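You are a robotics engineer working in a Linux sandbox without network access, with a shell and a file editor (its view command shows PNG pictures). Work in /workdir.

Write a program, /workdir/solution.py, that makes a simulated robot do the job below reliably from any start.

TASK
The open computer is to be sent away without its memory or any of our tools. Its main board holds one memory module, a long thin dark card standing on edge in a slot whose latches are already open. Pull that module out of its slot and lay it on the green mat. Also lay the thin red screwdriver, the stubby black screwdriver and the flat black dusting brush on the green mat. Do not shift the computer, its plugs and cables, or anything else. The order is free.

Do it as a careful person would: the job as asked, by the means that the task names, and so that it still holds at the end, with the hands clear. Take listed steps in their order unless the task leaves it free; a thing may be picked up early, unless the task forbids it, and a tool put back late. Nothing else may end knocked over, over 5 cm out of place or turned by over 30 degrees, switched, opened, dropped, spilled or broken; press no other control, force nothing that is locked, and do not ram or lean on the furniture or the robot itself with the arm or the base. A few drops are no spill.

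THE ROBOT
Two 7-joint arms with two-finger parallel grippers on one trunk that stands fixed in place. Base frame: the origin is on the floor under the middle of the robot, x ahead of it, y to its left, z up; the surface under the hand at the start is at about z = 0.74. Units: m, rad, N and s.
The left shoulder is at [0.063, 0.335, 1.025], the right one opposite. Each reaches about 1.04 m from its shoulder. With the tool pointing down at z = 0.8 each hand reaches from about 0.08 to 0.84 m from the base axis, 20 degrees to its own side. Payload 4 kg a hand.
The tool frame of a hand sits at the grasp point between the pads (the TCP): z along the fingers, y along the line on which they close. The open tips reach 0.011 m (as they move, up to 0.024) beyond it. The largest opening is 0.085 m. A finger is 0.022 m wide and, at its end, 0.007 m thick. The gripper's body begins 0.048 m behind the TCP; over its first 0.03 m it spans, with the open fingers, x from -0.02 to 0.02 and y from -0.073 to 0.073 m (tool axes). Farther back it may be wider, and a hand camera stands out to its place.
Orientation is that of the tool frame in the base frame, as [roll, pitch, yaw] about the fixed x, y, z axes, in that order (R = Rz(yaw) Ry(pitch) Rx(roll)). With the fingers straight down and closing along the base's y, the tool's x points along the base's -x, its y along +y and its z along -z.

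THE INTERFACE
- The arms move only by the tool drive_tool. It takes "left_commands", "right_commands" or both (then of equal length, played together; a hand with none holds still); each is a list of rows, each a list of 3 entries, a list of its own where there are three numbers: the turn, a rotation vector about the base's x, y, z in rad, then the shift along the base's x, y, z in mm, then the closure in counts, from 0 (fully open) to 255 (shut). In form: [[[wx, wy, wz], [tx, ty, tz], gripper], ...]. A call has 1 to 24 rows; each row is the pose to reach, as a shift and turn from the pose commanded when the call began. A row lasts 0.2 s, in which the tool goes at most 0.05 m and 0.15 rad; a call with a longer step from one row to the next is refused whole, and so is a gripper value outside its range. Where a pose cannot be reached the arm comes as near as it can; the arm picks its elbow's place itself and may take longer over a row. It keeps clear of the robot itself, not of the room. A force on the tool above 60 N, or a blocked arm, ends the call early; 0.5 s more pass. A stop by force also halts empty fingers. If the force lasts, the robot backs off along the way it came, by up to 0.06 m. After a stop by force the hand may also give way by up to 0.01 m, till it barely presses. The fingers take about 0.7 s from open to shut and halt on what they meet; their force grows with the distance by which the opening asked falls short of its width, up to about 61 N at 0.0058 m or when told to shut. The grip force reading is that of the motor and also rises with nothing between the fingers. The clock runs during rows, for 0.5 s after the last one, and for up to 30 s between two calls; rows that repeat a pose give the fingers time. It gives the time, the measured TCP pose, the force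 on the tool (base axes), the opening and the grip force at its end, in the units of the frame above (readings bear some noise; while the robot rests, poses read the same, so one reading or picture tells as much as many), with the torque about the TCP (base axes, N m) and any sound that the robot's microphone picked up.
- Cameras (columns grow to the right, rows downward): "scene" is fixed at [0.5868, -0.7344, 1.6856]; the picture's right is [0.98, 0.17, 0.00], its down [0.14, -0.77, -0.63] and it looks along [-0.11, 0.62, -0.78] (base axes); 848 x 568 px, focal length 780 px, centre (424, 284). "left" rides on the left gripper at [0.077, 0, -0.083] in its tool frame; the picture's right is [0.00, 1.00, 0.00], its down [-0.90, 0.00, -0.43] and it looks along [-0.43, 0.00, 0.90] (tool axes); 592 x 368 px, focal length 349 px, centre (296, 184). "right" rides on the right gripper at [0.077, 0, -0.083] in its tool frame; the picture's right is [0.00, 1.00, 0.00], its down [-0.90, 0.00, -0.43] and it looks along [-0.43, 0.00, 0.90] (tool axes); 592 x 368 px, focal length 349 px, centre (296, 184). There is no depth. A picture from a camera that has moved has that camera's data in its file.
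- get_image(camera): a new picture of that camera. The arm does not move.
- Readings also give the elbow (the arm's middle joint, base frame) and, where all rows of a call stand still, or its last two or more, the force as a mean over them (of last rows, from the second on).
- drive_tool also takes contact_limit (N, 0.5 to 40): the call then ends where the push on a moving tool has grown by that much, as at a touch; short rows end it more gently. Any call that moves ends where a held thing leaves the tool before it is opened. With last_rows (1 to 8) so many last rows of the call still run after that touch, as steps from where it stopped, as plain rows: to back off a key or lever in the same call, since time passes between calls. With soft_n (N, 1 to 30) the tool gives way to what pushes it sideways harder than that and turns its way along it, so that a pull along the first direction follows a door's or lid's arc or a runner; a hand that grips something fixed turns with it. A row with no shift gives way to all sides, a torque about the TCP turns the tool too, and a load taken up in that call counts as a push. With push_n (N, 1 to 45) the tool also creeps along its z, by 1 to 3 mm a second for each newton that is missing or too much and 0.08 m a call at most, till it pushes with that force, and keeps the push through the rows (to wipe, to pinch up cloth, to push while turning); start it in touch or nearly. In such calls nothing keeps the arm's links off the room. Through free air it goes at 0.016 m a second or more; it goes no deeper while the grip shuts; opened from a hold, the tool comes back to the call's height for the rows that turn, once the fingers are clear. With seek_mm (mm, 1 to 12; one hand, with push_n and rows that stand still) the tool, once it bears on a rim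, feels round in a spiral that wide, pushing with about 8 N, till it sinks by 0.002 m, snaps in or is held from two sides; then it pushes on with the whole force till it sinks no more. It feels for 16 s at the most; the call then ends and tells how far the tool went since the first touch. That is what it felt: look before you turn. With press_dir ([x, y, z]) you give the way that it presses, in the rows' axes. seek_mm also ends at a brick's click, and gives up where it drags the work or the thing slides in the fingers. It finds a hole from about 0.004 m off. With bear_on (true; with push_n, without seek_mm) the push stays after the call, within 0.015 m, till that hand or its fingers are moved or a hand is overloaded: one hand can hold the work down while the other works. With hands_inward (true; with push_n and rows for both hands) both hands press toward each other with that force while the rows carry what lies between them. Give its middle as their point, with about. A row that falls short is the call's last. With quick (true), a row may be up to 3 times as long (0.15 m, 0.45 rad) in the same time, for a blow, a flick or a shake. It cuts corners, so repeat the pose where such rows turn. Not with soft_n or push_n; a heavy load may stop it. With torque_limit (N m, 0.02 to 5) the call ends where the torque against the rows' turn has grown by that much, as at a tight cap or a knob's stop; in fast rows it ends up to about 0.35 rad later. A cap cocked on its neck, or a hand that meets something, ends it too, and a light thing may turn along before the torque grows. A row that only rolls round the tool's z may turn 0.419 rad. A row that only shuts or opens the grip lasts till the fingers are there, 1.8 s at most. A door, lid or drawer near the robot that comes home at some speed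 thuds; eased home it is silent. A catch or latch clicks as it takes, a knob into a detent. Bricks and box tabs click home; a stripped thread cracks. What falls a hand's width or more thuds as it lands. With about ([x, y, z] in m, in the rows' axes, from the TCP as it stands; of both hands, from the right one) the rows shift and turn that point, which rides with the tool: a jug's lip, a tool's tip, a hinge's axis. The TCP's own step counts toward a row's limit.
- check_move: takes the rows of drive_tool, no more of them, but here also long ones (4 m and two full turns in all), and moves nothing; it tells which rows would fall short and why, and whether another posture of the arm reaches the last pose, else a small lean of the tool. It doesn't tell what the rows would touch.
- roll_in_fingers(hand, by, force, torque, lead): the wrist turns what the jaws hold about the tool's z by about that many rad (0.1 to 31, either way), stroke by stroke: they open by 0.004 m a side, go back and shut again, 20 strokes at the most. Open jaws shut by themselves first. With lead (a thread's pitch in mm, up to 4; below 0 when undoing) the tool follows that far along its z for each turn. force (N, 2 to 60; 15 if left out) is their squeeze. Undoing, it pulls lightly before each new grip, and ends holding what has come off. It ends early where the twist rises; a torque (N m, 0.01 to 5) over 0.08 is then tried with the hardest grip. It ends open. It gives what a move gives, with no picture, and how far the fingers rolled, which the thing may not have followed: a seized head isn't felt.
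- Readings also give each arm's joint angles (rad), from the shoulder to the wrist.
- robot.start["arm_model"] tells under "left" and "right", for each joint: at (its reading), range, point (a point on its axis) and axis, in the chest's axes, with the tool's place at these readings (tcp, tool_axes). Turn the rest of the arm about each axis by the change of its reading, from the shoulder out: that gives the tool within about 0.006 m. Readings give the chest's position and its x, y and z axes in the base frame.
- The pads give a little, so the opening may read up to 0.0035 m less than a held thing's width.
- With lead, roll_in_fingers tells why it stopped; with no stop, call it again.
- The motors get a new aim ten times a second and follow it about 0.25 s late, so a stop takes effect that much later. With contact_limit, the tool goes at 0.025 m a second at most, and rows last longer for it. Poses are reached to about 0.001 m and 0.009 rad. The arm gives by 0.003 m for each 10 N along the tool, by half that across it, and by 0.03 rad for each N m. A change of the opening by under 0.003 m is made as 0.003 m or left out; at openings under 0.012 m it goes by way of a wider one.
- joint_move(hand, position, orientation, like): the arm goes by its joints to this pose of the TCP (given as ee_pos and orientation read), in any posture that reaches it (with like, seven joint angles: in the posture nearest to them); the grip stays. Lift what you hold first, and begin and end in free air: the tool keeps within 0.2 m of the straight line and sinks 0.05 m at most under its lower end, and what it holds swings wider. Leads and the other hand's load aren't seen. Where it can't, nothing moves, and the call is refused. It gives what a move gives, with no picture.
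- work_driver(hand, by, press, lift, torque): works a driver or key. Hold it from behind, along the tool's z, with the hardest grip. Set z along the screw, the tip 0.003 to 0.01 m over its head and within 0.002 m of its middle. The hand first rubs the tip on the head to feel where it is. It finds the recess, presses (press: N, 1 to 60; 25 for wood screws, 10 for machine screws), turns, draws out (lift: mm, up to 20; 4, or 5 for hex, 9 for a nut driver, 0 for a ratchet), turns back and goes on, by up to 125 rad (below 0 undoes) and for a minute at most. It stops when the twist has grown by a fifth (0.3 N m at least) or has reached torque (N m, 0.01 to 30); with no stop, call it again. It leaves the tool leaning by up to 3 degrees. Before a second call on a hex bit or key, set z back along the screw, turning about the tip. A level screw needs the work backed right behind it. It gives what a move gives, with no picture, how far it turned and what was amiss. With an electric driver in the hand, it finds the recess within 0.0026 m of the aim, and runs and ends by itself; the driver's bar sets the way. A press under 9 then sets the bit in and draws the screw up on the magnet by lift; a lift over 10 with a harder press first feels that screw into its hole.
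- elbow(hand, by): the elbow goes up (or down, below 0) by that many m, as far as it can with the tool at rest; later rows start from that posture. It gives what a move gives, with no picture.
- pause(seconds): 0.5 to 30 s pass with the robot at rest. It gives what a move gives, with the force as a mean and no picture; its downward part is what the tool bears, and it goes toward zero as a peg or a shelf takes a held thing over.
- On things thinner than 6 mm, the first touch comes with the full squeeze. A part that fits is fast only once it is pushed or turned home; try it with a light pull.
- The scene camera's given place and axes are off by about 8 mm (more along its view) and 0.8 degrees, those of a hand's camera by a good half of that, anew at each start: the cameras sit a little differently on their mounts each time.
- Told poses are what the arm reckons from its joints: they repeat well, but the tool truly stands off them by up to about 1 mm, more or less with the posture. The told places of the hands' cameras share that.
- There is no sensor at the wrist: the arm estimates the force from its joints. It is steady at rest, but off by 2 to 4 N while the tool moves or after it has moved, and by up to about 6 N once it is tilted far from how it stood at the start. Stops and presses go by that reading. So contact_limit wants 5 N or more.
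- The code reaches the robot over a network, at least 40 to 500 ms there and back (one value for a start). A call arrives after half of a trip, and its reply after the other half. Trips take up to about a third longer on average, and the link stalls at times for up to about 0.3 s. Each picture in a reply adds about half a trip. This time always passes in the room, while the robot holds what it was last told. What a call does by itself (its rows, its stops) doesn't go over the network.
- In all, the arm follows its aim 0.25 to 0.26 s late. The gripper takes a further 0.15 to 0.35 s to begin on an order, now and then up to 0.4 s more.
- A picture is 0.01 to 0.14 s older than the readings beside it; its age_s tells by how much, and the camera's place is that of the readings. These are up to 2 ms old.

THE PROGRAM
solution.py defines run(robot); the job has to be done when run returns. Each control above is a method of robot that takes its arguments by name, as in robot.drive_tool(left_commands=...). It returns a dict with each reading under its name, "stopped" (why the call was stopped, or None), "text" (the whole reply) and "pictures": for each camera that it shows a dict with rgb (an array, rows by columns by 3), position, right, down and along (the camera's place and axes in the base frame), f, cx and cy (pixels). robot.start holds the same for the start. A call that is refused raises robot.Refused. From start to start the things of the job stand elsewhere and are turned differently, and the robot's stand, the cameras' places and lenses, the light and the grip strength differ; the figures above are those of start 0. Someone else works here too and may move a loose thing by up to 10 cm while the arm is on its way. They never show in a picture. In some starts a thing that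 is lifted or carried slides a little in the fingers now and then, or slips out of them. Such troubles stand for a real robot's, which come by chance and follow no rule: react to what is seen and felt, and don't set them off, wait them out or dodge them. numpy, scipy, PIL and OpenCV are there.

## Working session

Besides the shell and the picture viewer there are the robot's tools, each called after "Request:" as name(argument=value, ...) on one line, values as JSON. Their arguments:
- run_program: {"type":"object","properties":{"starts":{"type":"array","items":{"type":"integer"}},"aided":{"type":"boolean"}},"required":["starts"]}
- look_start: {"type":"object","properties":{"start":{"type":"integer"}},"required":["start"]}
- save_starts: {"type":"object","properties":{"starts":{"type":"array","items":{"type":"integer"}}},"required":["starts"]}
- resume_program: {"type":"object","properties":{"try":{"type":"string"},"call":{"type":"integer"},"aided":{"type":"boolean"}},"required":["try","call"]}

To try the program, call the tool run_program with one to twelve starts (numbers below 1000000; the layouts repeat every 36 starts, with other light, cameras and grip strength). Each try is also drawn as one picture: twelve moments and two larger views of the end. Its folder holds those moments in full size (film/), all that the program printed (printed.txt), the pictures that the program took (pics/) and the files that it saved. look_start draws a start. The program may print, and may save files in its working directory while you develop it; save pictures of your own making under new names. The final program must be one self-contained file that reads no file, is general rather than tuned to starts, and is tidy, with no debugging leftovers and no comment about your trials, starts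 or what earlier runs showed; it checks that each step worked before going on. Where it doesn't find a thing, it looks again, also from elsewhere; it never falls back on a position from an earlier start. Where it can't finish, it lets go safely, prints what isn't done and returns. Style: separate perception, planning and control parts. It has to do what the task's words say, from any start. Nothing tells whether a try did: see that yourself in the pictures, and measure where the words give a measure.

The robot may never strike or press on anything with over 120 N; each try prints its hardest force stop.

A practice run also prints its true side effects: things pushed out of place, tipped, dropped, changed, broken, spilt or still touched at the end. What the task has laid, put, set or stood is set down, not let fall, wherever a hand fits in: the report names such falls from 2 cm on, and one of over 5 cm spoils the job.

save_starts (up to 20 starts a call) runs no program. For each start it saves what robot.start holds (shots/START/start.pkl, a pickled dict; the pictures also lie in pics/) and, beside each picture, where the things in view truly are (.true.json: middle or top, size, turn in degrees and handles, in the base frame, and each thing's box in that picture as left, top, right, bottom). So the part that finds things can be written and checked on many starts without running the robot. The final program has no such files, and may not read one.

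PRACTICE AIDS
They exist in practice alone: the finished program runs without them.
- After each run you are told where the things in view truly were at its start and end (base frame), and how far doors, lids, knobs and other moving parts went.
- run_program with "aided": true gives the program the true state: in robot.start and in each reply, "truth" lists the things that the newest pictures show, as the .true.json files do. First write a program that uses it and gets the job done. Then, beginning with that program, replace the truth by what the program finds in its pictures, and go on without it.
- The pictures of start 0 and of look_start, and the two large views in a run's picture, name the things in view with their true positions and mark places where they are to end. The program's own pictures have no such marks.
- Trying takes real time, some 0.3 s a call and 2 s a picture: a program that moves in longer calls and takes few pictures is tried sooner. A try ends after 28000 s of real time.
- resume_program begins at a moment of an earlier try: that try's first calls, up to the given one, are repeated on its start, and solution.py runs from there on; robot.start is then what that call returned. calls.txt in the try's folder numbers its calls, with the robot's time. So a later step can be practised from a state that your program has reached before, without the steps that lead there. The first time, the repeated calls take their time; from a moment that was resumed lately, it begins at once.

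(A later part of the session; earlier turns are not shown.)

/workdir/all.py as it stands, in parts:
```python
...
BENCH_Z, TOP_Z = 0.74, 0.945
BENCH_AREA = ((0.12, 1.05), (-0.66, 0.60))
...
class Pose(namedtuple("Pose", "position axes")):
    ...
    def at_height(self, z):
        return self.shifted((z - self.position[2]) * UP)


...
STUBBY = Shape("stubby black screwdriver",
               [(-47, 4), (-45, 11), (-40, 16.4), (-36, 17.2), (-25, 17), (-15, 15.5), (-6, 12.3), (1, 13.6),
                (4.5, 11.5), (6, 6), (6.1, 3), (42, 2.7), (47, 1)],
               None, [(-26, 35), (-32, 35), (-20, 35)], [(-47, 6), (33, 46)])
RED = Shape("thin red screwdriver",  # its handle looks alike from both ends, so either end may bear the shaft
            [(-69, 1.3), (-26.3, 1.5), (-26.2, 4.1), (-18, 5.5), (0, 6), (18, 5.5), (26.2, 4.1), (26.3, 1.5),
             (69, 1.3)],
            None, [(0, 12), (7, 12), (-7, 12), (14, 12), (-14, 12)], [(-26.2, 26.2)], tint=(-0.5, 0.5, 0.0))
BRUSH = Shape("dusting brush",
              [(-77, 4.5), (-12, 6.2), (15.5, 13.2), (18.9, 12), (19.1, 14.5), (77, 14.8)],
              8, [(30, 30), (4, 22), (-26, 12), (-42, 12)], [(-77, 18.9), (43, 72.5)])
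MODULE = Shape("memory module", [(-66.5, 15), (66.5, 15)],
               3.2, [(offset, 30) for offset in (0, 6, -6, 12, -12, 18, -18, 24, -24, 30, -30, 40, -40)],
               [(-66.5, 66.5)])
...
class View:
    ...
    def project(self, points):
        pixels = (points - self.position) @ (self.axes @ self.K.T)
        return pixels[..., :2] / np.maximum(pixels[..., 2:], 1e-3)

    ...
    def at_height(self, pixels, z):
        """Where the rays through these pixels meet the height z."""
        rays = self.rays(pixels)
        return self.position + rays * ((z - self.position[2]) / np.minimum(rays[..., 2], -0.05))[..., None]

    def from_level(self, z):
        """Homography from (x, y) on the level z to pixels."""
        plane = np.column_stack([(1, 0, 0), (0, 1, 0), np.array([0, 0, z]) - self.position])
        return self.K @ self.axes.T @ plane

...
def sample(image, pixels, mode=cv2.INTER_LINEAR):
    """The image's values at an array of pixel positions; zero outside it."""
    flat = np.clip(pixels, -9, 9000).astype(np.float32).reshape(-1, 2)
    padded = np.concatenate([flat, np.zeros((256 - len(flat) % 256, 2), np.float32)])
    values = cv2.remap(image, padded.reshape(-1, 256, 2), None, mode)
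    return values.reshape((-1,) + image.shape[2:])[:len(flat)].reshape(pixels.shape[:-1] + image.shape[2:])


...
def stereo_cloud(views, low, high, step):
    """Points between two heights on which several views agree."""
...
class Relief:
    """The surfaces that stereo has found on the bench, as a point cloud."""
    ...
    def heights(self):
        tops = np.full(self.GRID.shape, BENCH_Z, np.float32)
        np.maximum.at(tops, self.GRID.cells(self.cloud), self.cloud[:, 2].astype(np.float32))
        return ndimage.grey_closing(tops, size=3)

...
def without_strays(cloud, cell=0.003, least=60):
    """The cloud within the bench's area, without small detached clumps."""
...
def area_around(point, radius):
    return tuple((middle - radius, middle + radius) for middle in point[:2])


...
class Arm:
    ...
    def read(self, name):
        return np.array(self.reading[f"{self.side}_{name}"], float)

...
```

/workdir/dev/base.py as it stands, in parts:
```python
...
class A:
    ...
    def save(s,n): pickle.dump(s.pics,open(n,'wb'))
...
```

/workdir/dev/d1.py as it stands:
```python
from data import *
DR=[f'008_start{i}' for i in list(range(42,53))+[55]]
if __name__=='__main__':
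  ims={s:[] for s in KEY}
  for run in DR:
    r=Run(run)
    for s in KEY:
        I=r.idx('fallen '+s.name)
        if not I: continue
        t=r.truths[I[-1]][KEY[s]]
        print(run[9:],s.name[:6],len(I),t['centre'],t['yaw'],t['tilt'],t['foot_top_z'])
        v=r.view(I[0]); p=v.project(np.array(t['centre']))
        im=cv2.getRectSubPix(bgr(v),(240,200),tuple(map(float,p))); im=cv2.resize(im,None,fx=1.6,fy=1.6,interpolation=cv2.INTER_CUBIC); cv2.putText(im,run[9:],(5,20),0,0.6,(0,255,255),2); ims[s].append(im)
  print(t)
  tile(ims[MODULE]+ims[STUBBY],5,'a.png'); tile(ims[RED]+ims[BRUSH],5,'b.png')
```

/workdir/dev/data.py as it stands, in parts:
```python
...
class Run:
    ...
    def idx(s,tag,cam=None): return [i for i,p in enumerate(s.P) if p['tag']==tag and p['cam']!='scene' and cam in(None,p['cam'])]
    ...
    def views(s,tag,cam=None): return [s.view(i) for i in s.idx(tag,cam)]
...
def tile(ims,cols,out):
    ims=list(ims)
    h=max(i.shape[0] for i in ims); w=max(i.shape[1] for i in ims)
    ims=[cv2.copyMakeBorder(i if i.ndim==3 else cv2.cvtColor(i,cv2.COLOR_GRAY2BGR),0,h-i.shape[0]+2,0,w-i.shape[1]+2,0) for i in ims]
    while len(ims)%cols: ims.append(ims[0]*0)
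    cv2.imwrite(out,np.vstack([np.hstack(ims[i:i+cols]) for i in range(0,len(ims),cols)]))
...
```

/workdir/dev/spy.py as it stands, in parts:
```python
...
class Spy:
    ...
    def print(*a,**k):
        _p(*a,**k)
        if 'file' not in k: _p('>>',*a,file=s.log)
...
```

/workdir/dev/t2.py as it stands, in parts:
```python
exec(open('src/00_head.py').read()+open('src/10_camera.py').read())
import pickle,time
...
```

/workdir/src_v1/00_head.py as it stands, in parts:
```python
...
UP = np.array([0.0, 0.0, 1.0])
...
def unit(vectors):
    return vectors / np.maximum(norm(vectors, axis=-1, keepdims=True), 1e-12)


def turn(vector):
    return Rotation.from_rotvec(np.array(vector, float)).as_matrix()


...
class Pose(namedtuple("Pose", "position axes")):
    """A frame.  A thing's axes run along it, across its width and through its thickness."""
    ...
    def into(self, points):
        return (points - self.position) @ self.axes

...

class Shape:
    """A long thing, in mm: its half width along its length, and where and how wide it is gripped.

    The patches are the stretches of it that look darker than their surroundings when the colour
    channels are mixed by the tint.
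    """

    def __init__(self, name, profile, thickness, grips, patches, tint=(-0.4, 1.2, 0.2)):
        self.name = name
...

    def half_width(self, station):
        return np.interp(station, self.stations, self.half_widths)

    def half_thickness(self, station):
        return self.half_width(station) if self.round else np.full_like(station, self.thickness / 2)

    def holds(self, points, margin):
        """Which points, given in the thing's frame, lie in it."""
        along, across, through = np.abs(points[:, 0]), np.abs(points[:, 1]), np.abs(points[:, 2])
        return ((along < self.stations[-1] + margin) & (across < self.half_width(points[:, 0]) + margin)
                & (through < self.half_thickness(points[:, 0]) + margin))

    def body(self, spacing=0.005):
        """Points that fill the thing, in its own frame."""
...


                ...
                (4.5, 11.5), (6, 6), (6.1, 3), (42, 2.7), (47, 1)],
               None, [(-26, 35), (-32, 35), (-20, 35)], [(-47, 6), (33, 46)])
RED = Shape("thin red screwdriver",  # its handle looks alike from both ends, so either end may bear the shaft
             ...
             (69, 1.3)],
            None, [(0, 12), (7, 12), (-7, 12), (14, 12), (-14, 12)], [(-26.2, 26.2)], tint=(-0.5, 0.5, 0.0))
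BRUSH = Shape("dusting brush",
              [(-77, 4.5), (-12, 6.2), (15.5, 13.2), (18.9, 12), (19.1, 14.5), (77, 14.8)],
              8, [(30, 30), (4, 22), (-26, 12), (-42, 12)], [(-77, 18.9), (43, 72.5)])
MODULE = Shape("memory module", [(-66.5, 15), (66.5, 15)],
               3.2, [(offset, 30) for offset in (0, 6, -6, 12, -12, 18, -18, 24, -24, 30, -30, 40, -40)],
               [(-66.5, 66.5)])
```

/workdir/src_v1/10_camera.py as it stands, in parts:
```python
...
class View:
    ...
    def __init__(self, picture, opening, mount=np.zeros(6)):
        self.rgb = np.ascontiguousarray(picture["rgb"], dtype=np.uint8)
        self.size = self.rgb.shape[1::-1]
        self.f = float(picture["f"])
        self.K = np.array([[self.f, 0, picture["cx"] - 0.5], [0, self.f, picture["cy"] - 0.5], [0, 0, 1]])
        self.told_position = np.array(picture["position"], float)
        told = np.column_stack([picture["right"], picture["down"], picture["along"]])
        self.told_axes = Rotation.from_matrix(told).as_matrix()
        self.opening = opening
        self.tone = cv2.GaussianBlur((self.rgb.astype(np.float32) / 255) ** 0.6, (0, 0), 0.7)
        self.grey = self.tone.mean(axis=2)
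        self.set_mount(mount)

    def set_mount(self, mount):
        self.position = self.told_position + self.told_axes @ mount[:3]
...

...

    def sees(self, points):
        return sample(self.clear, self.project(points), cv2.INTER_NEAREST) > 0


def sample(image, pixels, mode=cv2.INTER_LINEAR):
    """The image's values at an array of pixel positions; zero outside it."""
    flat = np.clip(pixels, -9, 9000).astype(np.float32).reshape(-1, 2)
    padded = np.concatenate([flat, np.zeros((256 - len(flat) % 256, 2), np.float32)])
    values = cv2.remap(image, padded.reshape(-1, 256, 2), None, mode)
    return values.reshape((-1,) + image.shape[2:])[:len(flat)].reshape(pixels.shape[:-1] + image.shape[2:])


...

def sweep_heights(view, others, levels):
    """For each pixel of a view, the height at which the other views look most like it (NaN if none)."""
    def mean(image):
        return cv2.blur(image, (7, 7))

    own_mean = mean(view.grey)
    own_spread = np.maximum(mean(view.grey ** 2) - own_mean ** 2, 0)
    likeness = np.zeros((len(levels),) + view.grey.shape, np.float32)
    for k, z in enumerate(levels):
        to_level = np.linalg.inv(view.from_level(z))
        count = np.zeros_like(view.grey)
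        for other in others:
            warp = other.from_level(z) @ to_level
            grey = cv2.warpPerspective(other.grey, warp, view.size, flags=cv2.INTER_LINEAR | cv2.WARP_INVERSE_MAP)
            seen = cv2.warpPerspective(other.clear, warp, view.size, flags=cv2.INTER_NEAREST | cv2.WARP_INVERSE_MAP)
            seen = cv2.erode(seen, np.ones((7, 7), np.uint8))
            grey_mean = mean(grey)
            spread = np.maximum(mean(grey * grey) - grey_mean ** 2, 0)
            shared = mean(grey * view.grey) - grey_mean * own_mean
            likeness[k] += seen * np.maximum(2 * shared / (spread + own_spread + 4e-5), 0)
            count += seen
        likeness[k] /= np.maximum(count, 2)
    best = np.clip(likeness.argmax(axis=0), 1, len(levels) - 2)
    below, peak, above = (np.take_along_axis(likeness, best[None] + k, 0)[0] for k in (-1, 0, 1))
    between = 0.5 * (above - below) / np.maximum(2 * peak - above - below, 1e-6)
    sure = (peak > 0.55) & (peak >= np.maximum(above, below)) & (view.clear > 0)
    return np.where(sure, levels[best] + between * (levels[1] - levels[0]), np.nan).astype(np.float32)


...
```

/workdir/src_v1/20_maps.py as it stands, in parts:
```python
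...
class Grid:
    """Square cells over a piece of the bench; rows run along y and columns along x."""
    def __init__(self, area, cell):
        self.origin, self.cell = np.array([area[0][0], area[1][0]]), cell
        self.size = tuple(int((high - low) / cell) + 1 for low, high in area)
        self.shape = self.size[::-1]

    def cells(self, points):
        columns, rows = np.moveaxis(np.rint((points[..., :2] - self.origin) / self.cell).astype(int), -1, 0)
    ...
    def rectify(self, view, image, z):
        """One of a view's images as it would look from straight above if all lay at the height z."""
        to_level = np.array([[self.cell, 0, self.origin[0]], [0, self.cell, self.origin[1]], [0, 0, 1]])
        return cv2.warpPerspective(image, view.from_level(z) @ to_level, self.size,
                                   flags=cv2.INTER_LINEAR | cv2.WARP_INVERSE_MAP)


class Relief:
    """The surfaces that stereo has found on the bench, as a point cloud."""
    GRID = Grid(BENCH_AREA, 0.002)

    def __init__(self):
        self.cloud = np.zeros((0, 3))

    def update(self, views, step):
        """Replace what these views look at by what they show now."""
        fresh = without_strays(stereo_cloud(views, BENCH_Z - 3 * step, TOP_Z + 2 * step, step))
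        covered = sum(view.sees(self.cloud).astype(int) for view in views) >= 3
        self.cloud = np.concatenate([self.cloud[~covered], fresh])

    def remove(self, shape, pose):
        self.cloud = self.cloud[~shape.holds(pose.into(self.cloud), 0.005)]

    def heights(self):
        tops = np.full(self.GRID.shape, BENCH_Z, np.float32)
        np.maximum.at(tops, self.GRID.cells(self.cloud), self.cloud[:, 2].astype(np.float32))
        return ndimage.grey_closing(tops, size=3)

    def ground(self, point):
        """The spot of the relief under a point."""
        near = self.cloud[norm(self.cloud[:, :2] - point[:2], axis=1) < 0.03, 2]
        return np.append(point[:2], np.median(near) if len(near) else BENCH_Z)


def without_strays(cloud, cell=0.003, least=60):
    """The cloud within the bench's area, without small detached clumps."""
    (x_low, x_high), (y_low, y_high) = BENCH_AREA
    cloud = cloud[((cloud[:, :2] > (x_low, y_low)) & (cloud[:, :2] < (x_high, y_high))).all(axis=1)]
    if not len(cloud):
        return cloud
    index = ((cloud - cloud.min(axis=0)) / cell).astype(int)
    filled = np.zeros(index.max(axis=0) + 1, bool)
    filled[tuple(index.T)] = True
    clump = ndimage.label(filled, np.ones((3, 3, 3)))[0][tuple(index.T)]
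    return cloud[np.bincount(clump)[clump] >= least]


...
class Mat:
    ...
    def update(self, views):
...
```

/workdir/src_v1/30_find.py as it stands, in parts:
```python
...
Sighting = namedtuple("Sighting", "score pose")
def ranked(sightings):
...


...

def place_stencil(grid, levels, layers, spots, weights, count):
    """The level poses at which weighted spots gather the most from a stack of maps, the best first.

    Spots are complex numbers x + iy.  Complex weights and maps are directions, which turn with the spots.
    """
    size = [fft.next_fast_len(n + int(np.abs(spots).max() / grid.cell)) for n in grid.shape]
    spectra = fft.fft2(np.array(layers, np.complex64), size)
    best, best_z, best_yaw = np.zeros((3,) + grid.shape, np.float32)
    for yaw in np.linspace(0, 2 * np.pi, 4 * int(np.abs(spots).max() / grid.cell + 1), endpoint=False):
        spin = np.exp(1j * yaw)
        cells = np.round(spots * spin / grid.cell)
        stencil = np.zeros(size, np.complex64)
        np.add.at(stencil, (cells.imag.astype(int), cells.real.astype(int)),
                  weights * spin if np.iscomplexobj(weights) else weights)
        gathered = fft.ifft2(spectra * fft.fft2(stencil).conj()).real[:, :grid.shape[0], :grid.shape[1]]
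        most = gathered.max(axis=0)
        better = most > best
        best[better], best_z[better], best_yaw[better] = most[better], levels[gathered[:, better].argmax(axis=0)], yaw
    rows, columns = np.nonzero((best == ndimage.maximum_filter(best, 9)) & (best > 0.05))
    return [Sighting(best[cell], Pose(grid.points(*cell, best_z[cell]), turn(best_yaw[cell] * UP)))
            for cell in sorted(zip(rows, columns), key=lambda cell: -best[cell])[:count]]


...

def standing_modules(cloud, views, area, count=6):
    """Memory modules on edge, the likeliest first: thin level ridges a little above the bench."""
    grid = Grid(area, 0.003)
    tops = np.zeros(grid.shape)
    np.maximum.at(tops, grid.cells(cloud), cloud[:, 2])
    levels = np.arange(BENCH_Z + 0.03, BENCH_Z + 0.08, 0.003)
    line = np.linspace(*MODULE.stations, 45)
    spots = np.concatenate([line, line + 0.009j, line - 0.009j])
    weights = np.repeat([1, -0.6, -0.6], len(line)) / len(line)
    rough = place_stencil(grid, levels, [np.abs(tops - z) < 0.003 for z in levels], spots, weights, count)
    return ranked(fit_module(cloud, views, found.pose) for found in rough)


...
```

View /workdir/dev/a.png

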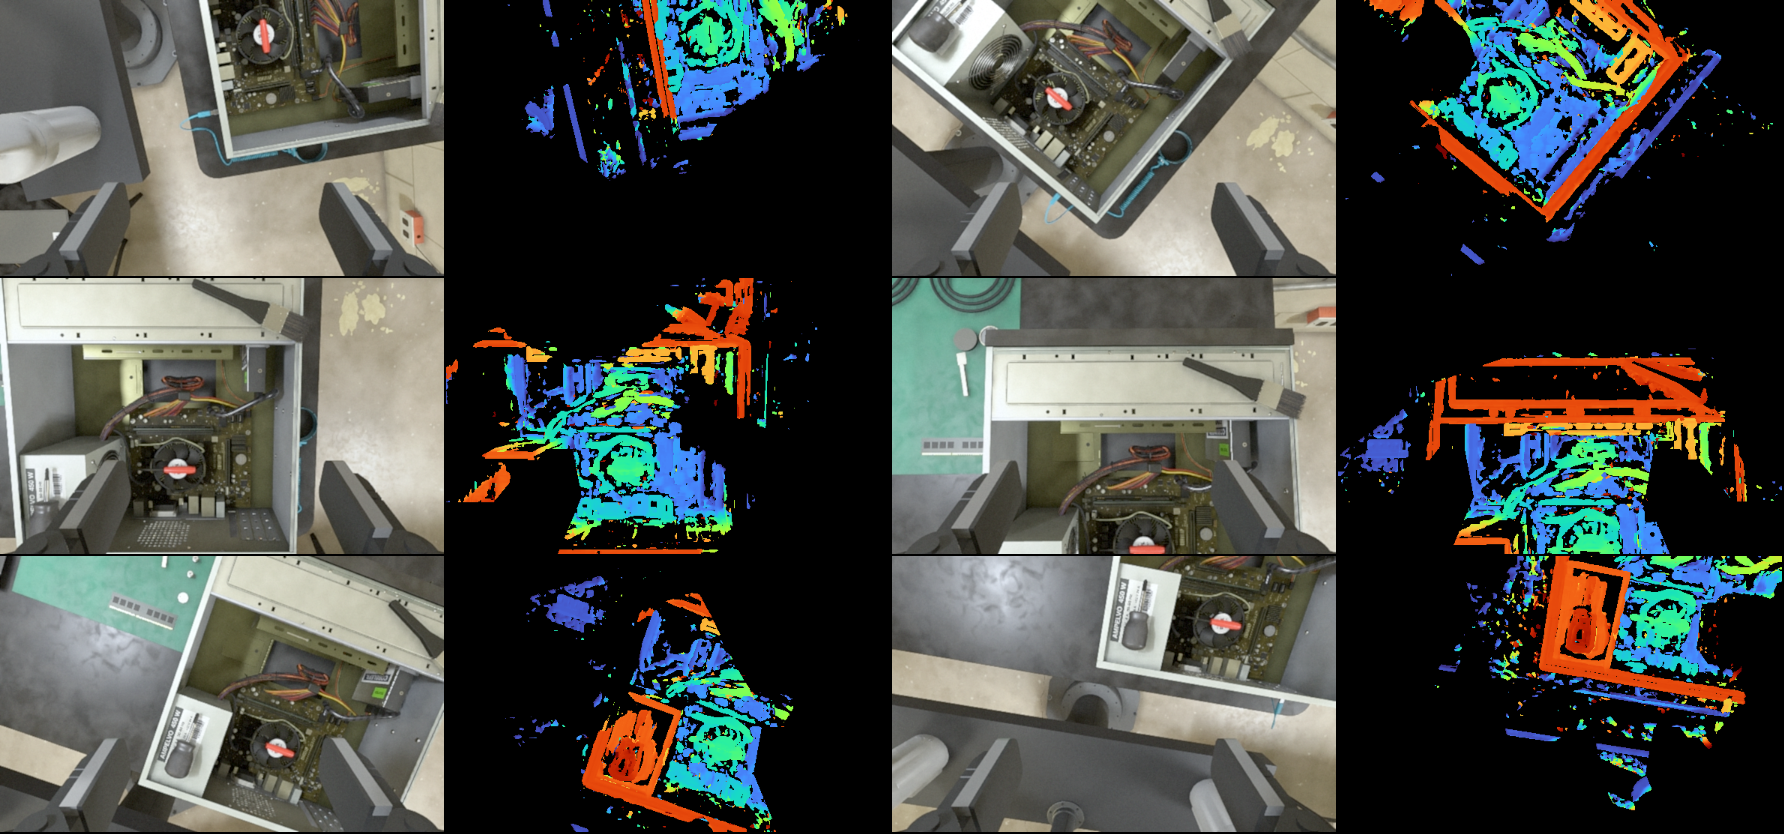

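```bash
cd /workdir/dev; cat > d4.py <<'E'
from d1 import *
def sweep2(view, others, levels, thr):
    def mean(image): return cv2.blur(image, (7, 7))
    own_mean = mean(view.grey)
    own_spread = np.maximum(mean(view.grey ** 2) - own_mean ** 2, 0)
    likeness = np.zeros((len(levels),) + view.grey.shape, np.float32)
    for k, z in enumerate(levels):
        to_level = np.linalg.inv(view.from_level(z))
        first=second=0
        for other in others:
            warp = other.from_level(z) @ to_level
            grey = cv2.warpPerspective(other.grey, warp, view.size, flags=cv2.INTER_LINEAR | cv2.WARP_INVERSE_MAP)
            seen = cv2.warpPerspective(other.clear, warp, view.size, flags=cv2.INTER_NEAREST | cv2.WARP_INVERSE_MAP)
            seen = cv2.erode(seen, np.ones((7, 7), np.uint8))
            grey_mean = mean(grey)
            spread = np.maximum(mean(grey * grey) - grey_mean ** 2, 0)
            shared = mean(grey * view.grey) - grey_mean * own_mean
            m=seen * 2 * shared / (spread + own_spread + 4e-5)
            first,second=np.maximum(first,m),np.maximum(second,np.minimum(first,m))
        likeness[k] = (first+second)/2
    best = np.clip(likeness.argmax(axis=0), 1, len(levels) - 2)
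    below, peak, above = (np.take_along_axis(likeness, best[None] + k, 0)[0] for k in (-1, 0, 1))
    between = 0.5 * (above - below) / np.maximum(2 * peak - above - below, 1e-6)
    sure = (peak > thr) & (peak >= np.maximum(above, below)) & (view.clear > 0)
    return np.where(sure, levels[best] + between * (levels[1] - levels[0]), np.nan).astype(np.float32)
def cloud2(views,n,thr,step=0.004):
    levels = np.arange(BENCH_Z - 3 * step, TOP_Z + 2 * step, step); heights=[]
    aim=lambda v:v.at_height(np.array([296.,150]),0.85)
    for view in views:
        others = sorted((v for v in views if v is not view), key=lambda v: norm(v.position - view.position)+norm(aim(v)-aim(view)))
        heights.append(sweep2(view, others[:n], levels,thr))
    cloud = []
    for view, height in zip(views, heights):
        rows, columns = np.nonzero(np.isfinite(height))
        points = view.at_height(np.column_stack([columns, rows]), height[rows, columns])
        votes = sum(np.abs(sample(h, v.project(points), cv2.INTER_NEAREST) - points[:, 2]) < step for v, h in zip(views, heights) if v is not view)
        cloud.append(points[votes >= 2])
    return without_strays(np.concatenate(cloud))
def him(c):
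    R=Relief(); R.cloud=c; H=R.heights(); im=cv2.applyColorMap(np.clip((H-0.73)/0.21*255,0,255).astype(np.uint8),cv2.COLORMAP_TURBO)
    return im[::-1]
if __name__=='__main__':
  ims=[]
  for run in ('008_start42','008_start50'):
    r=Run(run); V=r.views('survey')
    t=time.time(); ims.append(him(without_strays(stereo_cloud(V,0.728,0.953,0.004)))); print(time.time()-t)
    for n,thr in((5,0.65),(8,0.65)):
        t=time.time(); ims.append(him(cloud2(V,n,thr))); print(time.time()-t)
  tile(ims,3,'a.png')
E
python d4.py
```

```text
17.213879108428955
22.454497575759888
33.25686979293823
15.068372249603271
21.168694019317627
33.95324516296387
```

View /workdir/dev/a.png

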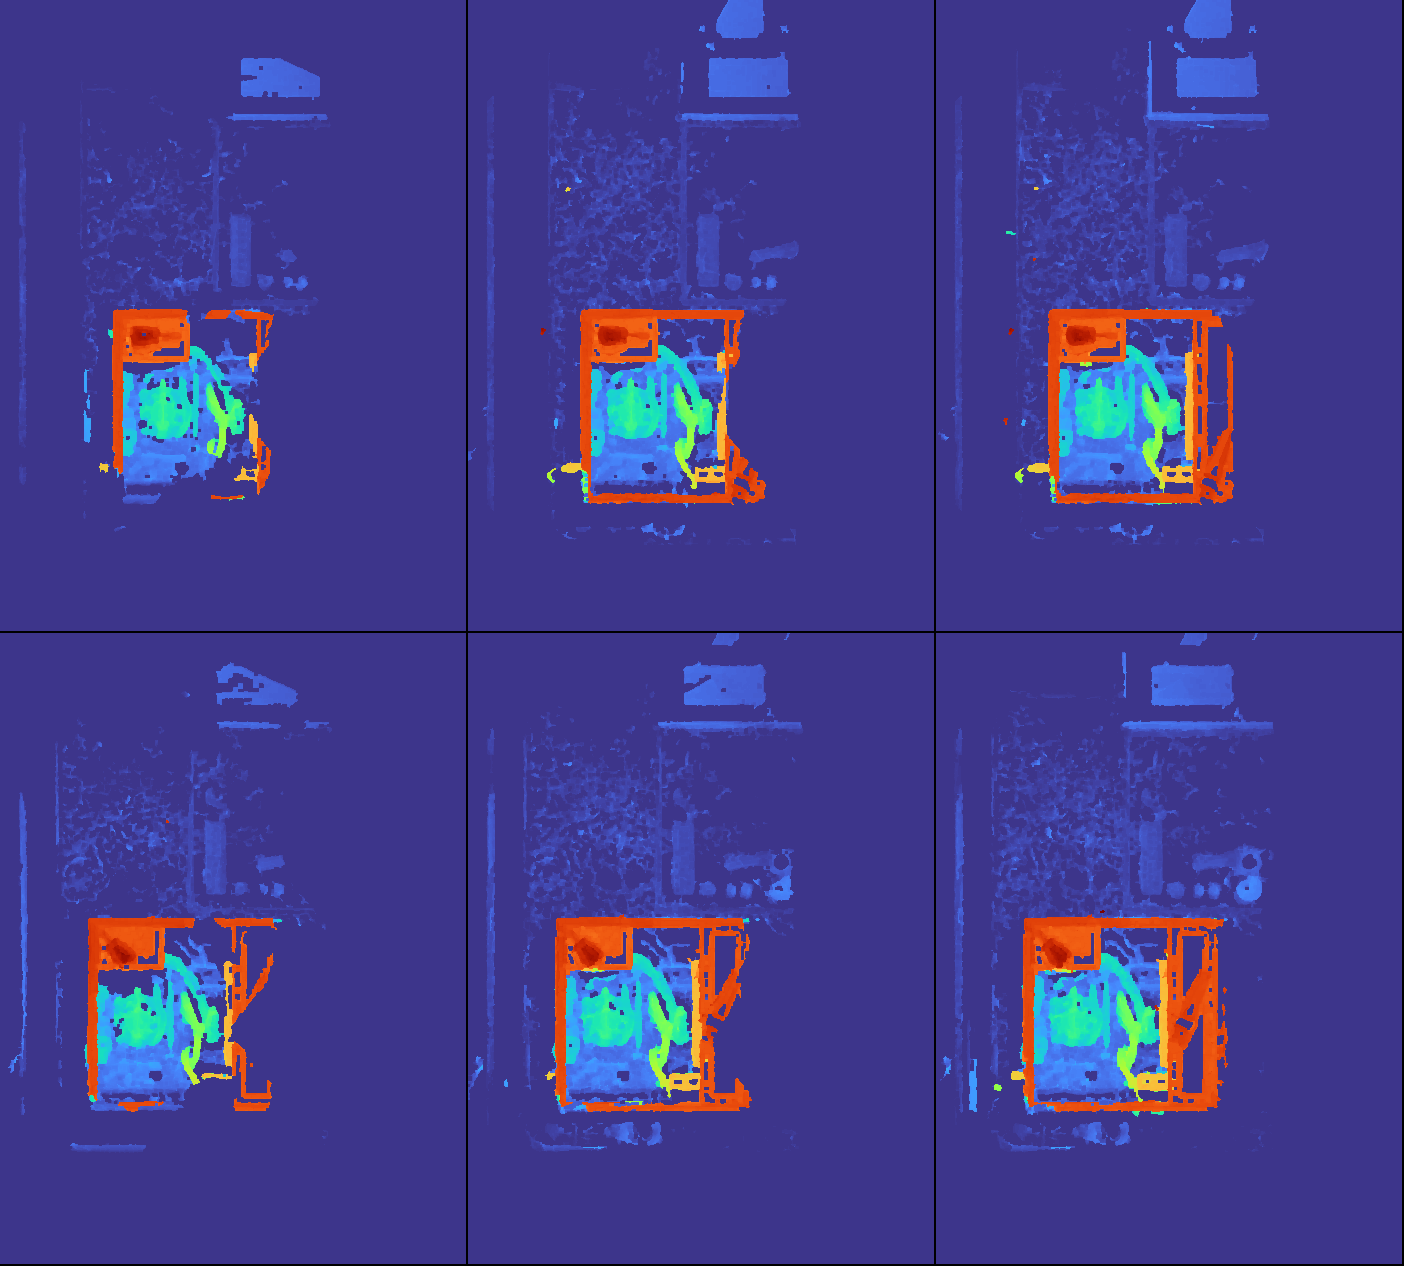

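```bash
cd /workdir; python - <<'E'
import re
def sub(f,a,b,cnt=1):
    s=open(f).read(); assert a in s,(f,a); open(f,'w').write(s.replace(a,b,cnt))
def between(f,a,b,new):
    s=open(f).read(); i=s.index(a); j=s.index(b,i) if b else len(s); open(f,'w').write(s[:i]+new+s[j:])
open('dev/ed.py','w').write('''def sub(f,a,b,cnt=1):
    f='/workdir/'+f; s=open(f).read(); assert a in s,(f,a); open(f,'w').write(s.replace(a,b,cnt))
def between(f,a,b,new):
    f='/workdir/'+f; s=open(f).read(); i=s.index(a); j=s.index(b,i) if b else len(s); open(f,'w').write(s[:i]+new+s[j:])
''')
f='src/10_camera.py'
sub(f,'''        self.set_mount(mount)

''','''        self.hidden_below = np.zeros_like(self.grey)
        self.set_mount(mount)

''')
between(f,'    def sees(self','\n\ndef sample','''    def sees(self, points):
        pixels = self.project(points)
        return ((sample(self.clear, pixels, cv2.INTER_NEAREST) > 0)
                & (sample(self.hidden_below, pixels, cv2.INTER_NEAREST) < points[..., 2]))
''')
between(f,'def sweep_heights',None,'''def sweep_heights(view, views, levels):
    """For each pixel of a view, the height at which two of the other views look most like it.

    The height is 0 where the view shows a blank surface, and NaN where no match is found.
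    """
    def mean(image):
        return cv2.blur(image, (7, 7))

    def apart(other):
        aims = [one.at_height(one.K[:2, 2], levels.mean()) for one in (view, other)]
        return norm(other.position - view.position) + norm(aims[1] - aims[0])

    others = sorted(views, key=apart)[1:8]
    own_mean = mean(view.grey)
    own_spread = np.maximum(mean(view.grey ** 2) - own_mean ** 2, 0)
    likeness = np.zeros((len(levels),) + view.grey.shape, np.float32)
    for k, z in enumerate(levels):
        to_level = np.linalg.inv(view.from_level(z))
        first = second = 0
        for other in others:
            warp = other.from_level(z) @ to_level
            grey = cv2.warpPerspective(other.grey, warp, view.size, flags=cv2.INTER_LINEAR | cv2.WARP_INVERSE_MAP)
            seen = cv2.warpPerspective(other.clear, warp, view.size, flags=cv2.INTER_NEAREST | cv2.WARP_INVERSE_MAP)
            grey_mean = mean(grey)
            spread = np.maximum(mean(grey * grey) - grey_mean ** 2, 0)
            shared = mean(grey * view.grey) - grey_mean * own_mean
            match = cv2.erode(seen, np.ones((7, 7), np.uint8)) * 2 * shared / (spread + own_spread + 4e-5)
            first, second = np.maximum(first, match), np.maximum(second, np.minimum(first, match))
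        likeness[k] = (first + second) / 2
    best = np.clip(likeness.argmax(axis=0), 1, len(levels) - 2)
    below, peak, above = (np.take_along_axis(likeness, best[None] + k, 0)[0] for k in (-1, 0, 1))
    between = 0.5 * (above - below) / np.maximum(2 * peak - above - below, 1e-6)
    sure = (peak > 0.65) & (peak >= np.maximum(above, below)) & (view.clear > 0)
    unsure = np.where(own_spread < 2e-4, 0, np.nan)
    return np.where(sure, levels[best] + between * (levels[1] - levels[0]), unsure).astype(np.float32)


def agreed_points(views, heights, tolerance):
    """The points on which the height maps of at least three views agree."""
    cloud = []
    for view, height in zip(views, heights):
        rows, columns = np.nonzero(height > 0)
        points = view.at_height(np.column_stack([columns, rows]), height[rows, columns])
        votes = sum(np.abs(sample(h, v.project(points), cv2.INTER_NEAREST) - points[:, 2]) < tolerance
                    for v, h in zip(views, heights))
        cloud.append(points[votes >= 3])
    return np.concatenate(cloud)


''')
f='src/20_maps.py'
sub(f,'''        self.shape = self.size[::-1]
''','''        self.shape = self.size[::-1]
        self.to_level = np.array([[cell, 0, self.origin[0]], [0, cell, self.origin[1]], [0, 0, 1]])
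''')
between(f,'        to_level = np.array([[self.cell','\n\nclass Relief','''        return cv2.warpPerspective(image, view.from_level(z) @ self.to_level, self.size,
                                   flags=cv2.INTER_LINEAR | cv2.WARP_INVERSE_MAP)
''')
between(f,'    def update(self, views, step)','    def remove','''    def update(self, views, step):
        """Add what these views show, drop what they look through, and mark in them what the relief hides."""
        levels = np.arange(BENCH_Z - 3 * step, TOP_Z + 2 * step, step)
        measured = [sweep_heights(view, views, levels) for view in views]
        outdated = sum(v.sees(self.cloud) & (sample(h, v.project(self.cloud), cv2.INTER_NEAREST) < self.cloud[:, 2] + step)
                       for v, h in zip(views, measured)) >= 3
        self.cloud = np.concatenate([self.cloud[~outdated], without_strays(agreed_points(views, measured, step))])
        self.shade(views)

    def shade(self, views):
        heights = self.heights()
        for view, z in itertools.product(views, np.arange(BENCH_Z + 0.04, TOP_Z, 0.005)):
            ahead = cv2.warpPerspective(heights, view.from_level(z) @ self.GRID.to_level, view.size)
            view.hidden_below[ahead > z] = z - 0.04

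''')
sub(f,'least=60','least=120')
f='src/00_head.py'
between(f,'class Shape:','    def half_width','''Patch = namedtuple("Patch", "start end darkness sides", defaults=[(-1, 1)])


class Shape:
    """A long thing, in mm: its half width along its length, where and how wide it is gripped, and its looks.

    A patch is a stretch of it with a visible border; its sides are given as shares of the half width.
    Its darkness runs from 1 (always darker than its surroundings) over 0 (either way) to -1 (always
    lighter), when the colour channels are mixed by the tint and capped at the lightest.
    """

    def __init__(self, name, profile, thickness, grips, patches, tint=(-0.4, 1.2, 0.2), lightest=1.0):
        self.name = name
        self.stations, self.half_widths = np.array(profile, float).T / 1000
        self.round = thickness is None
        self.thickness = 2 * self.half_widths.max() if self.round else thickness / 1000
        self.grips = np.array(grips, float) / 1000
        self.patches = patches
        self.tint, self.lightest = np.array(tint, np.float32), lightest

''')
sub(f,'None, [(-26, 35), (-32, 35), (-20, 35)], [(-47, 6), (33, 46)])','None, [(-26, 35), (-32, 35), (-20, 35)], [Patch(-47, 6, 0.4), Patch(6.1, 33, 0), Patch(33, 46, 0.4)])')
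sub(f,'[(-26.2, 26.2)], tint=(-0.5, 0.5, 0.0))','[Patch(-26.2, 26.2, 1)],\n            tint=(-0.5, 0.5, 0.0), lightest=-0.03)')
sub(f,'[(-77, 18.9), (43, 72.5)])','[Patch(-77, 18.9, 0.4), Patch(19.1, 43, -0.4), Patch(43, 72.5, 0.4)])')
sub(f,'[(-66.5, 66.5)])','''[Patch(-66.5, 66.5, 0), Patch(-64.3, 64.3, -0.7, (0.73, 1))]
               + [Patch(chip - 5.2, chip + 5.2, 0.6, (-0.59, 0.23))
                  for chip in (-55.9, -41.7, -27.5, -13.3, 13.3, 27.5, 41.7, 55.9)])''')
f='src/30_find.py'
between(f,'def place_stencil','def standing_modules','''def place_stencil(grid, levels, spots, terms, count):
    """The level poses at which weighted spots gather the most from stacks of maps, the best first.

    Spots are complex numbers x + iy.  Each term has a stack of maps, the spots' weights in it, and how
    many times these weights turn in the complex plane for one turn of the stencil.
    """
    size = [fft.next_fast_len(n + int(np.abs(spots).max() / grid.cell)) for n in grid.shape]
    terms = [(fft.fft2(np.array(maps, np.complex64), size), weights, turns) for maps, weights, turns in terms]
    best, best_z, best_yaw = np.zeros((3,) + grid.shape, np.float32)
    for yaw in np.linspace(0, 2 * np.pi, 4 * int(np.abs(spots).max() / grid.cell + 1), endpoint=False):
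        spin = np.exp(1j * yaw)
        cells = np.round(spots * spin / grid.cell)
        product = 0
        for spectra, weights, turns in terms:
            stencil = np.zeros(size, np.complex64)
            np.add.at(stencil, (cells.imag.astype(int), cells.real.astype(int)), weights * spin ** turns)
            product += spectra * fft.fft2(stencil).conj()
        gathered = fft.ifft2(product).real[:, :grid.shape[0], :grid.shape[1]]
        most = gathered.max(axis=0)
        better = most > best
        best[better], best_z[better], best_yaw[better] = most[better], levels[gathered[:, better].argmax(axis=0)], yaw
    rows, columns = np.nonzero((best == ndimage.maximum_filter(best, 9)) & (best > 0.05))
    return [Sighting(best[cell], Pose(grid.points(*cell, best_z[cell]), turn(best_yaw[cell] * UP)))
            for cell in sorted(zip(rows, columns), key=lambda cell: -best[cell])[:count]]


def edge_terms(contrast):
    """A complex contrast as a direction and as a doubled direction, each as long as the edge is distinct."""
    size = np.abs(contrast) + 1e-6
    direction = contrast / (size + EPS)
    return direction, direction * contrast / size
EPS=0.015

class Outline:
    """Finds a lying thing by the borders of its patches in one or more views."""

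    def __init__(self, shape, views):
        self.shape, self.views = shape, views
        self.shades = [np.minimum(view.tone @ shape.tint, shape.lightest) for view in views]
        self.spots, self.normals, self.darkness = map(np.concatenate, zip(*map(self.border, shape.patches)))
        along, across = self.spots.real, self.spots.imag
        self.depths = shape.half_thickness(along)
        if shape.round:
            self.depths = np.sqrt(np.maximum(self.depths ** 2 - across ** 2, 0))
        self.on_top = shape.holds(np.column_stack([along, across, 0 * along]), -0.0005) & (not shape.round)

    def border(self, patch):
        """Spots round a patch and their outward directions, as complex numbers, and the patch's darkness."""
        along = np.linspace(patch.start, patch.end, 200) / 1000
        near, far = (along + 1j * side * self.shape.half_width(along) for side in patch.sides)
        loop = np.concatenate([near, far[::-1], near[:1]])
        way = np.concatenate([[0], np.cumsum(np.abs(np.diff(loop)))])
        marks = np.arange(0.001, way[-1] - 0.001, 0.0025)
        tangents = np.interp(marks + 0.0005, way, loop) - np.interp(marks - 0.0005, way, loop)
        return np.interp(marks, way, loop), -1j * tangents / np.abs(tangents), np.full(len(marks), patch.darkness)

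    def edges(self, view, positions, axes):
        """The borders as a view sees them in each of several poses: points, outward and sideways directions."""
        along, across, through = np.moveaxis(axes[:, None], -1, 0)
        if self.shape.round:
            across = unit(np.cross(along, (positions - view.position)[:, None]))
            through = np.cross(along, across)
        offsets, outward, sideways = (flat.real[:, None] * along + flat.imag[:, None] * across
                                      for flat in (self.spots, self.normals, 1j * self.normals))
        points = positions[:, None] + offsets
        upper = self.on_top | (((points - view.position) * outward).sum(axis=-1) > 0)
        return points + np.where(upper, self.depths, -self.depths)[..., None] * through, outward, sideways

    def scores(self, positions, axes, gap):
        """For each pose, how well the views show its borders, up to 1."""
        total, seen = np.zeros((2, len(positions), len(self.spots)))
        probes = Pose(positions[0], axes[0]).out(self.shape.body(0.015))
        for view, shade in zip(self.views, self.shades):
            if view.sees(probes).any():
                points, *directions = self.edges(view, positions, axes)
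                step = max(gap, norm(positions[0] - view.position) / view.f)
                out, aside = (sample(shade, view.project(points + step * way))
                              - sample(shade, view.project(points - step * way)) for way in directions)
                signed, either_way = edge_terms(out + 1j * aside)
                visible = view.sees(points)
                total += visible * (self.darkness * signed.real + (1 - np.abs(self.darkness)) * either_way.real)
                seen += visible
        return (total / np.maximum(seen, min(len(self.views), 2.5))).mean(axis=1)

    def score(self, pose):
        return self.scores(pose.position[None], pose.axes[None], 0.0012)[0]

    def refine(self, pose, free=(1, 1, 1, 1, 1, 1)):
        """The best fit near a pose; free tells which of x, y, z, heading, slope and roll may change."""
        swing, roll = 1 / np.abs(self.spots).max(), 0 if self.shape.round else 60
        random = np.random.default_rng(0)
        for spread in np.geomspace(0.003, 0.0003, 16):
            steps = random.normal(size=(48, 6)) * spread * (1, 1, 2, swing, 2 * swing, roll) * free
            steps[0] = 0
            hinges = np.array([UP, unit(np.cross(UP, pose.axes[:, 0])), pose.axes[:, 0]])

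            def moved(by):
                return Pose(pose.position + by[..., :3], turn(by[..., 3:] @ hinges) @ pose.axes)

            scores = self.scores(*moved(steps), max(spread, 0.001))
            pose = moved(steps[np.argsort(-scores)[:5]].mean(axis=0))
        return Sighting(self.score(pose), pose)

    def confirms(self, pose):
        """Whether the thing lies in this pose, going by the part of it that the first view can see."""
        fit = self.refine(pose, free=(1, 1, 0, 1, 0, 0))
        visible = self.views[0].sees(self.edges(self.views[0], pose.position[None], pose.axes[None])[0]).mean()
        shift = pose.into(fit.pose.position)
        return visible < 0.2 or (fit.score > 0.35 * visible and abs(shift[0]) < 0.008 and abs(shift[1]) < 0.004)

    def edge_maps(self, grid, z, shades):
        """Both edge terms over a level, averaged over the views."""
        total, seen = 0, 0
        for view, shade in zip(self.views, shades):
            visible = cv2.erode(grid.rectify(view, view.clear * (view.hidden_below < z), z), np.ones((3, 3), np.uint8))
            along_y, along_x = np.gradient(grid.rectify(view, shade, z))
            total, seen = total + visible * np.array(edge_terms(2 * along_x + 2j * along_y)), seen + visible
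        return (total / np.maximum(seen, 3)).astype(np.complex64)

    def rough(self, area, count):
        grid = Grid(area, 0.003)
        levels = np.arange(BENCH_Z + self.shape.thickness / 2, TOP_Z - 0.015, 0.007)
        shades = [cv2.GaussianBlur(shade, (0, 0), 1.2) for shade in self.shades]
        signed, either_way = zip(*(self.edge_maps(grid, z, shades) for z in levels))
        terms = [(signed, self.darkness * self.normals / len(self.spots), 1),
                 (either_way, (1 - np.abs(self.darkness)) * self.normals ** 2 / len(self.spots), 2)]
        return place_stencil(grid, levels, self.spots, terms, count)

    def search(self, area, count=8):
        """The likeliest places of the thing in an area, the best first."""
        return ranked(self.refine(found.pose) for found in self.rough(area, count))


''')
sub(f,"    rough = place_stencil(grid, levels, [np.abs(tops - z) < 0.003 for z in levels], spots, weights, count)","    rough = place_stencil(grid, levels, spots, [([np.abs(tops - z) < 0.003 for z in levels], weights, 0)], count)")
E
cd dev; cat > cache.py <<'E'
from d1 import *
cv2.setNumThreads(1)
R7=[f'007_start{i}' for i in (15,16,17,18,19,2,8,36,37,39,40,41)]
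def groups(r):
    """consecutive picture groups: (tag, indices)"""
    out=[]
    for tag,g in itertools.groupby([i for i,p in enumerate(r.P) if p['cam']!='scene'],key=lambda i:r.P[i]['tag']):
        g=list(g); n=len(r.idx('survey')) if 'survey' in tag else 1 if tag.startswith('pick') else 4
        out+=[(tag,g[k:k+n]) for k in range(0,len(g),n)]
    return out
def relief(r):
    f=f'/workdir/runs/{r.name}/cloud2.npy'; R=Relief()
    if not os.path.exists(f): R.update(r.views('survey'),0.004); np.save(f,R.cloud.astype(np.float32))
    R.cloud=np.load(f).astype(float); return R
if __name__=='__main__':
    for run in (DR+R7)[int(sys.argv[1])::2]: t=time.time(); print(run,len(relief(Run(run)).cloud),time.time()-t,flush=True)
E
export OMP_NUM_THREADS=1 OPENBLAS_NUM_THREADS=1; python cache.py 0 > o0 2>&1 & python cache.py 1 > o1 2>&1; wait; cat o0 o1
```

```text
008_start42 783760 39.74969482421875
008_start44 883883 40.5648558139801
008_start46 853212 40.062559843063354
008_start48 766800 42.79944562911987
008_start50 815487 41.15338635444641
008_start52 755852 38.90712809562683
007_start15 861385 46.195194482803345
007_start17 869724 42.93561816215515
007_start19 733632 46.423240184783936
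007_start8 751115 46.18392372131348
007_start37 736241 45.68775129318237
007_start40 803022 42.76188635826111
008_start43 871935 43.88400959968567
008_start45 908211 43.652297258377075
008_start47 926544 41.618990421295166
008_start49 791334 45.43540406227112
008_start51 758392 42.65065026283264
008_start55 770647 43.80107402801514
007_start16 887832 46.47646999359131
007_start18 870378 42.65207266807556
007_start2 881205 45.52329444885254
007_start36 764069 41.64751744270325
007_start39 797431 42.144317626953125
007_start41 775381 41.861045598983765
```

```bash
cd /workdir/dev; cat > e1.py <<'E'
from cache import *
def miss(s,p,c):
    d=p.into(c)
    if s is RED: d[0]=abs(d[0])-0.0213
    return norm(d)
def desc(s,F,c):
    T=[f for f in F if miss(s,f.pose,c)<0.008]; O=[f for f in F if miss(s,f.pose,c)>=0.008]
    a=f'T {T[0].score:.2f} e{1000*miss(s,T[0].pose,c):.1f} sl{np.degrees(np.arcsin(T[0].pose.axes[2,0])):.0f} r{np.degrees(np.arcsin(T[0].pose.axes[2,1])):.0f}' if T else 'T ----'
    b=f'F {O[0].score:.2f} d{1000*miss(s,O[0].pose,c):.0f}' if O else ''
    return f'{a:24} {b:12}'+('!' if not T or (O and O[0].score>T[0].score) else ' ')
def shape_of(tag): return [s for s in KEY if tag.endswith(s.name)][0]
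if __name__=='__main__':
  mode=sys.argv[2]
  for run in (DR if mode in('fallen','resurvey') else R7 if mode=='close' else R7+DR)[int(sys.argv[1])::2]:
    r=Run(run); R=relief(r)
    for tag,I in groups(r):
        if not tag.startswith(mode): continue
        V=[r.view(i) for i in I]; R.shade(V)
        for s in ([BRUSH,STUBBY,RED] if mode=='survey' else [shape_of(tag)]):
            if len(sys.argv)>3 and s.name[:3] not in sys.argv[3]: continue
            t=r.truths[I[-1]][KEY[s]]; c=np.array(t['centre'])
            if c[2]<0.7 or (s is MODULE and t['tilt']<5): continue
            t0=time.time(); F=Outline(s,V).search(BENCH_AREA if 'survey' in mode else area_around(c,0.17))
            print(s.name[:6],run[9:],I[0],desc(s,F,c),f'{time.time()-t0:.0f}s',flush=True)
E
cat > par <<'E'
#!/bin/bash
export OMP_NUM_THREADS=1 OPENBLAS_NUM_THREADS=1
s=$1; shift
python $s 0 "$@" > o0 2>&1 & python $s 1 "$@" > o1 2>&1; wait; cat o0 o1
E
chmod +x par; ./par e1.py fallen | sort | paste - -
```

```text
dustin 42 140 T 0.86 e1.2 sl-1 r-10    F 0.38 d62    2s	dustin 42 144 T 0.86 e1.2 sl-0 r-12    F 0.39 d63    2s
dustin 43 144 T 0.80 e0.9 sl1 r-1      F 0.38 d62    2s	dustin 43 148 T 0.77 e2.6 sl1 r-0      F 0.37 d61    2s
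dustin 44 132 T 0.62 e1.6 sl-5 r-3     F 0.40 d63    2s	dustin 44 136 T 0.64 e0.9 sl-2 r-3     F 0.40 d62    2s
dustin 45 144 T 0.84 e0.9 sl1 r-5      F 0.40 d62    2s	dustin 45 148 T 0.82 e2.2 sl0 r2       F 0.39 d63    2s
dustin 46 144 T 0.79 e1.6 sl-0 r-3     F 0.35 d54    2s	dustin 46 148 T 0.78 e2.0 sl0 r-9      F 0.35 d63    2s
dustin 47 144 T ----                   F 0.34 d59  ! 2s	dustin 47 148 T ----                   F 0.40 d59  ! 2s
dustin 48 145 T 0.85 e2.4 sl-2 r-1     F 0.38 d62    2s	dustin 48 149 T 0.85 e0.3 sl-2 r3      F 0.39 d62    2s
dustin 49 132 T 0.83 e1.0 sl0 r-7      F 0.37 d63    2s	dustin 49 136 T 0.85 e0.9 sl1 r-2      F 0.42 d62    2s
dustin 50 150 T 0.81 e1.8 sl0 r-9      F 0.37 d62    2s	dustin 50 154 T 0.78 e2.6 sl-0 r-10    F 0.37 d61    2s
dustin 51 132 T 0.87 e2.0 sl2 r0       F 0.38 d63    2s	dustin 51 136 T 0.87 e0.7 sl1 r2       F 0.36 d62    2s
dustin 52 140 T 0.82 e1.8 sl-2 r-2     F 0.40 d63    2s	dustin 52 144 T 0.81 e1.4 sl-1 r-4     F 0.38 d62    2s
dustin 55 144 T 0.86 e1.4 sl1 r-3      F 0.36 d62    3s	dustin 55 148 T 0.86 e0.8 sl2 r-11     F 0.36 d63    2s
memory 42 76 T 0.74 e1.3 sl6 r-5      F 0.40 d151   3s	memory 42 80 T 0.78 e1.0 sl6 r-6      F 0.38 d69    3s
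memory 43 76 T 0.57 e2.9 sl-2 r-25    F 0.40 d17    3s	memory 43 80 T 0.59 e0.4 sl-2 r-30    F 0.43 d158   3s
memory 47 76 T ----                   F 0.36 d22  ! 3s	memory 47 80 T ----                   F 0.43 d162 ! 3s
memory 48 76 T ----                   F 0.81 d55  ! 4s	memory 48 80 T ----                   F 0.78 d53  ! 3s
memory 49 72 T 0.55 e1.3 sl-2 r-4     F 0.56 d211 ! 3s	memory 49 76 T 0.56 e1.9 sl-1 r-9     F 0.56 d208   3s
memory 50 76 T ----                   F 0.38 d22  ! 3s	memory 50 80 T ----                   F 0.41 d162 ! 3s
memory 51 72 T 0.72 e1.2 sl-1 r-4     F 0.56 d15    3s	memory 51 76 T 0.69 e1.8 sl-1 r-7     F 0.53 d15    4s
memory 52 76 T 0.76 e2.2 sl-1 r-29    F 0.30 d24    3s	memory 52 80 T 0.74 e3.2 sl-1 r-21    F 0.48 d29    3s
memory 55 76 T ----                   F 0.33 d28  ! 3s	memory 55 80 T ----                   F 0.43 d163 ! 3s
stubby 42 108 T 0.51 e3.9 sl-3 r-0     F 0.30 d182   1s	stubby 42 112 T 0.52 e4.2 sl-4 r0      F 0.38 d164   1s
stubby 43 108 T ----                   F 0.31 d160 ! 1s	stubby 43 112 T 0.41 e3.5 sl-1 r0      F 0.43 d126 ! 1s
stubby 45 108 T ----                   F 0.32 d15  ! 1s	stubby 45 112 T 0.42 e7.4 sl2 r0       F 0.30 d43    1s
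stubby 46 108 T 0.65 e3.2 sl-5 r0      F 0.36 d86    1s	stubby 46 112 T 0.66 e0.9 sl-6 r-0     F 0.39 d250   1s
stubby 47 108 T ----                   F 0.75 d8   ! 1s	stubby 47 112 T 0.74 e7.5 sl-5 r0      F 0.38 d154   1s
stubby 48 113 T 0.67 e2.9 sl-6 r-0     F 0.41 d221   1s	stubby 48 117 T 0.67 e2.7 sl-5 r0      F 0.40 d216   1s
stubby 50 108 T 0.51 e0.8 sl-6 r-0     F 0.37 d130   1s	stubby 50 112 T ----                   F 0.37 d171 ! 1s
stubby 52 108 T ----                   F 0.32 d148 ! 1s	stubby 52 112 T ----                   F 0.32 d136 ! 1s
stubby 55 108 T 0.42 e4.3 sl-4 r0      F 0.25 d161   1s	stubby 55 112 T 0.43 e5.8 sl-5 r0      F 0.33 d157   1s
thin r 42 46 T 0.87 e2.4 sl3 r0                     0s	thin r 42 50 T 0.88 e1.9 sl2 r0                     0s
thin r 43 46 T 0.78 e2.1 sl-6 r0      F 0.45 d116   1s	thin r 43 50 T 0.78 e2.1 sl-7 r0      F 0.34 d116   1s
thin r 44 42 T 0.88 e3.6 sl0 r-0      F 0.68 d96    1s	thin r 44 46 T 0.90 e1.6 sl-3 r0      F 0.53 d97    1s
thin r 45 46 T 0.68 e7.7 sl15 r0      F 0.55 d65    1s	thin r 45 50 T 0.73 e4.7 sl10 r0      F 0.54 d62    1s
thin r 46 46 T 0.83 e6.4 sl5 r0       F 0.47 d151   1s	thin r 46 50 T 0.84 e7.3 sl3 r0       F 0.56 d150   1s
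thin r 47 46 T 0.88 e2.9 sl-2 r0      F 0.59 d64    1s	thin r 47 50 T 0.82 e3.6 sl1 r0       F 0.60 d65    1s
thin r 48 46 T 0.87 e3.8 sl-6 r-0     F 0.09 d254   0s	thin r 48 50 T 0.86 e2.6 sl2 r-0                    0s
thin r 49 42 T 0.89 e2.9 sl-9 r-0     F 0.10 d231   0s	thin r 49 46 T 0.89 e2.2 sl6 r-0      F 0.13 d201   0s
thin r 50 46 T ----                   F 0.61 d22  ! 0s	thin r 50 50 T ----                   F 0.57 d43  ! 0s
thin r 51 42 T ----                   F 0.45 d183 ! 1s	thin r 51 46 T ----                   F 0.41 d181 ! 1s
thin r 52 42 T 0.80 e5.1 sl-13 r0     F 0.38 d130   1s	thin r 52 46 T 0.77 e6.2 sl22 r-0     F 0.44 d122   0s
thin r 55 46 T 0.89 e1.8 sl-2 r0      F 0.47 d127   1s	thin r 55 50 T 0.89 e6.6 sl-6 r0      F 0.61 d128   1s
```

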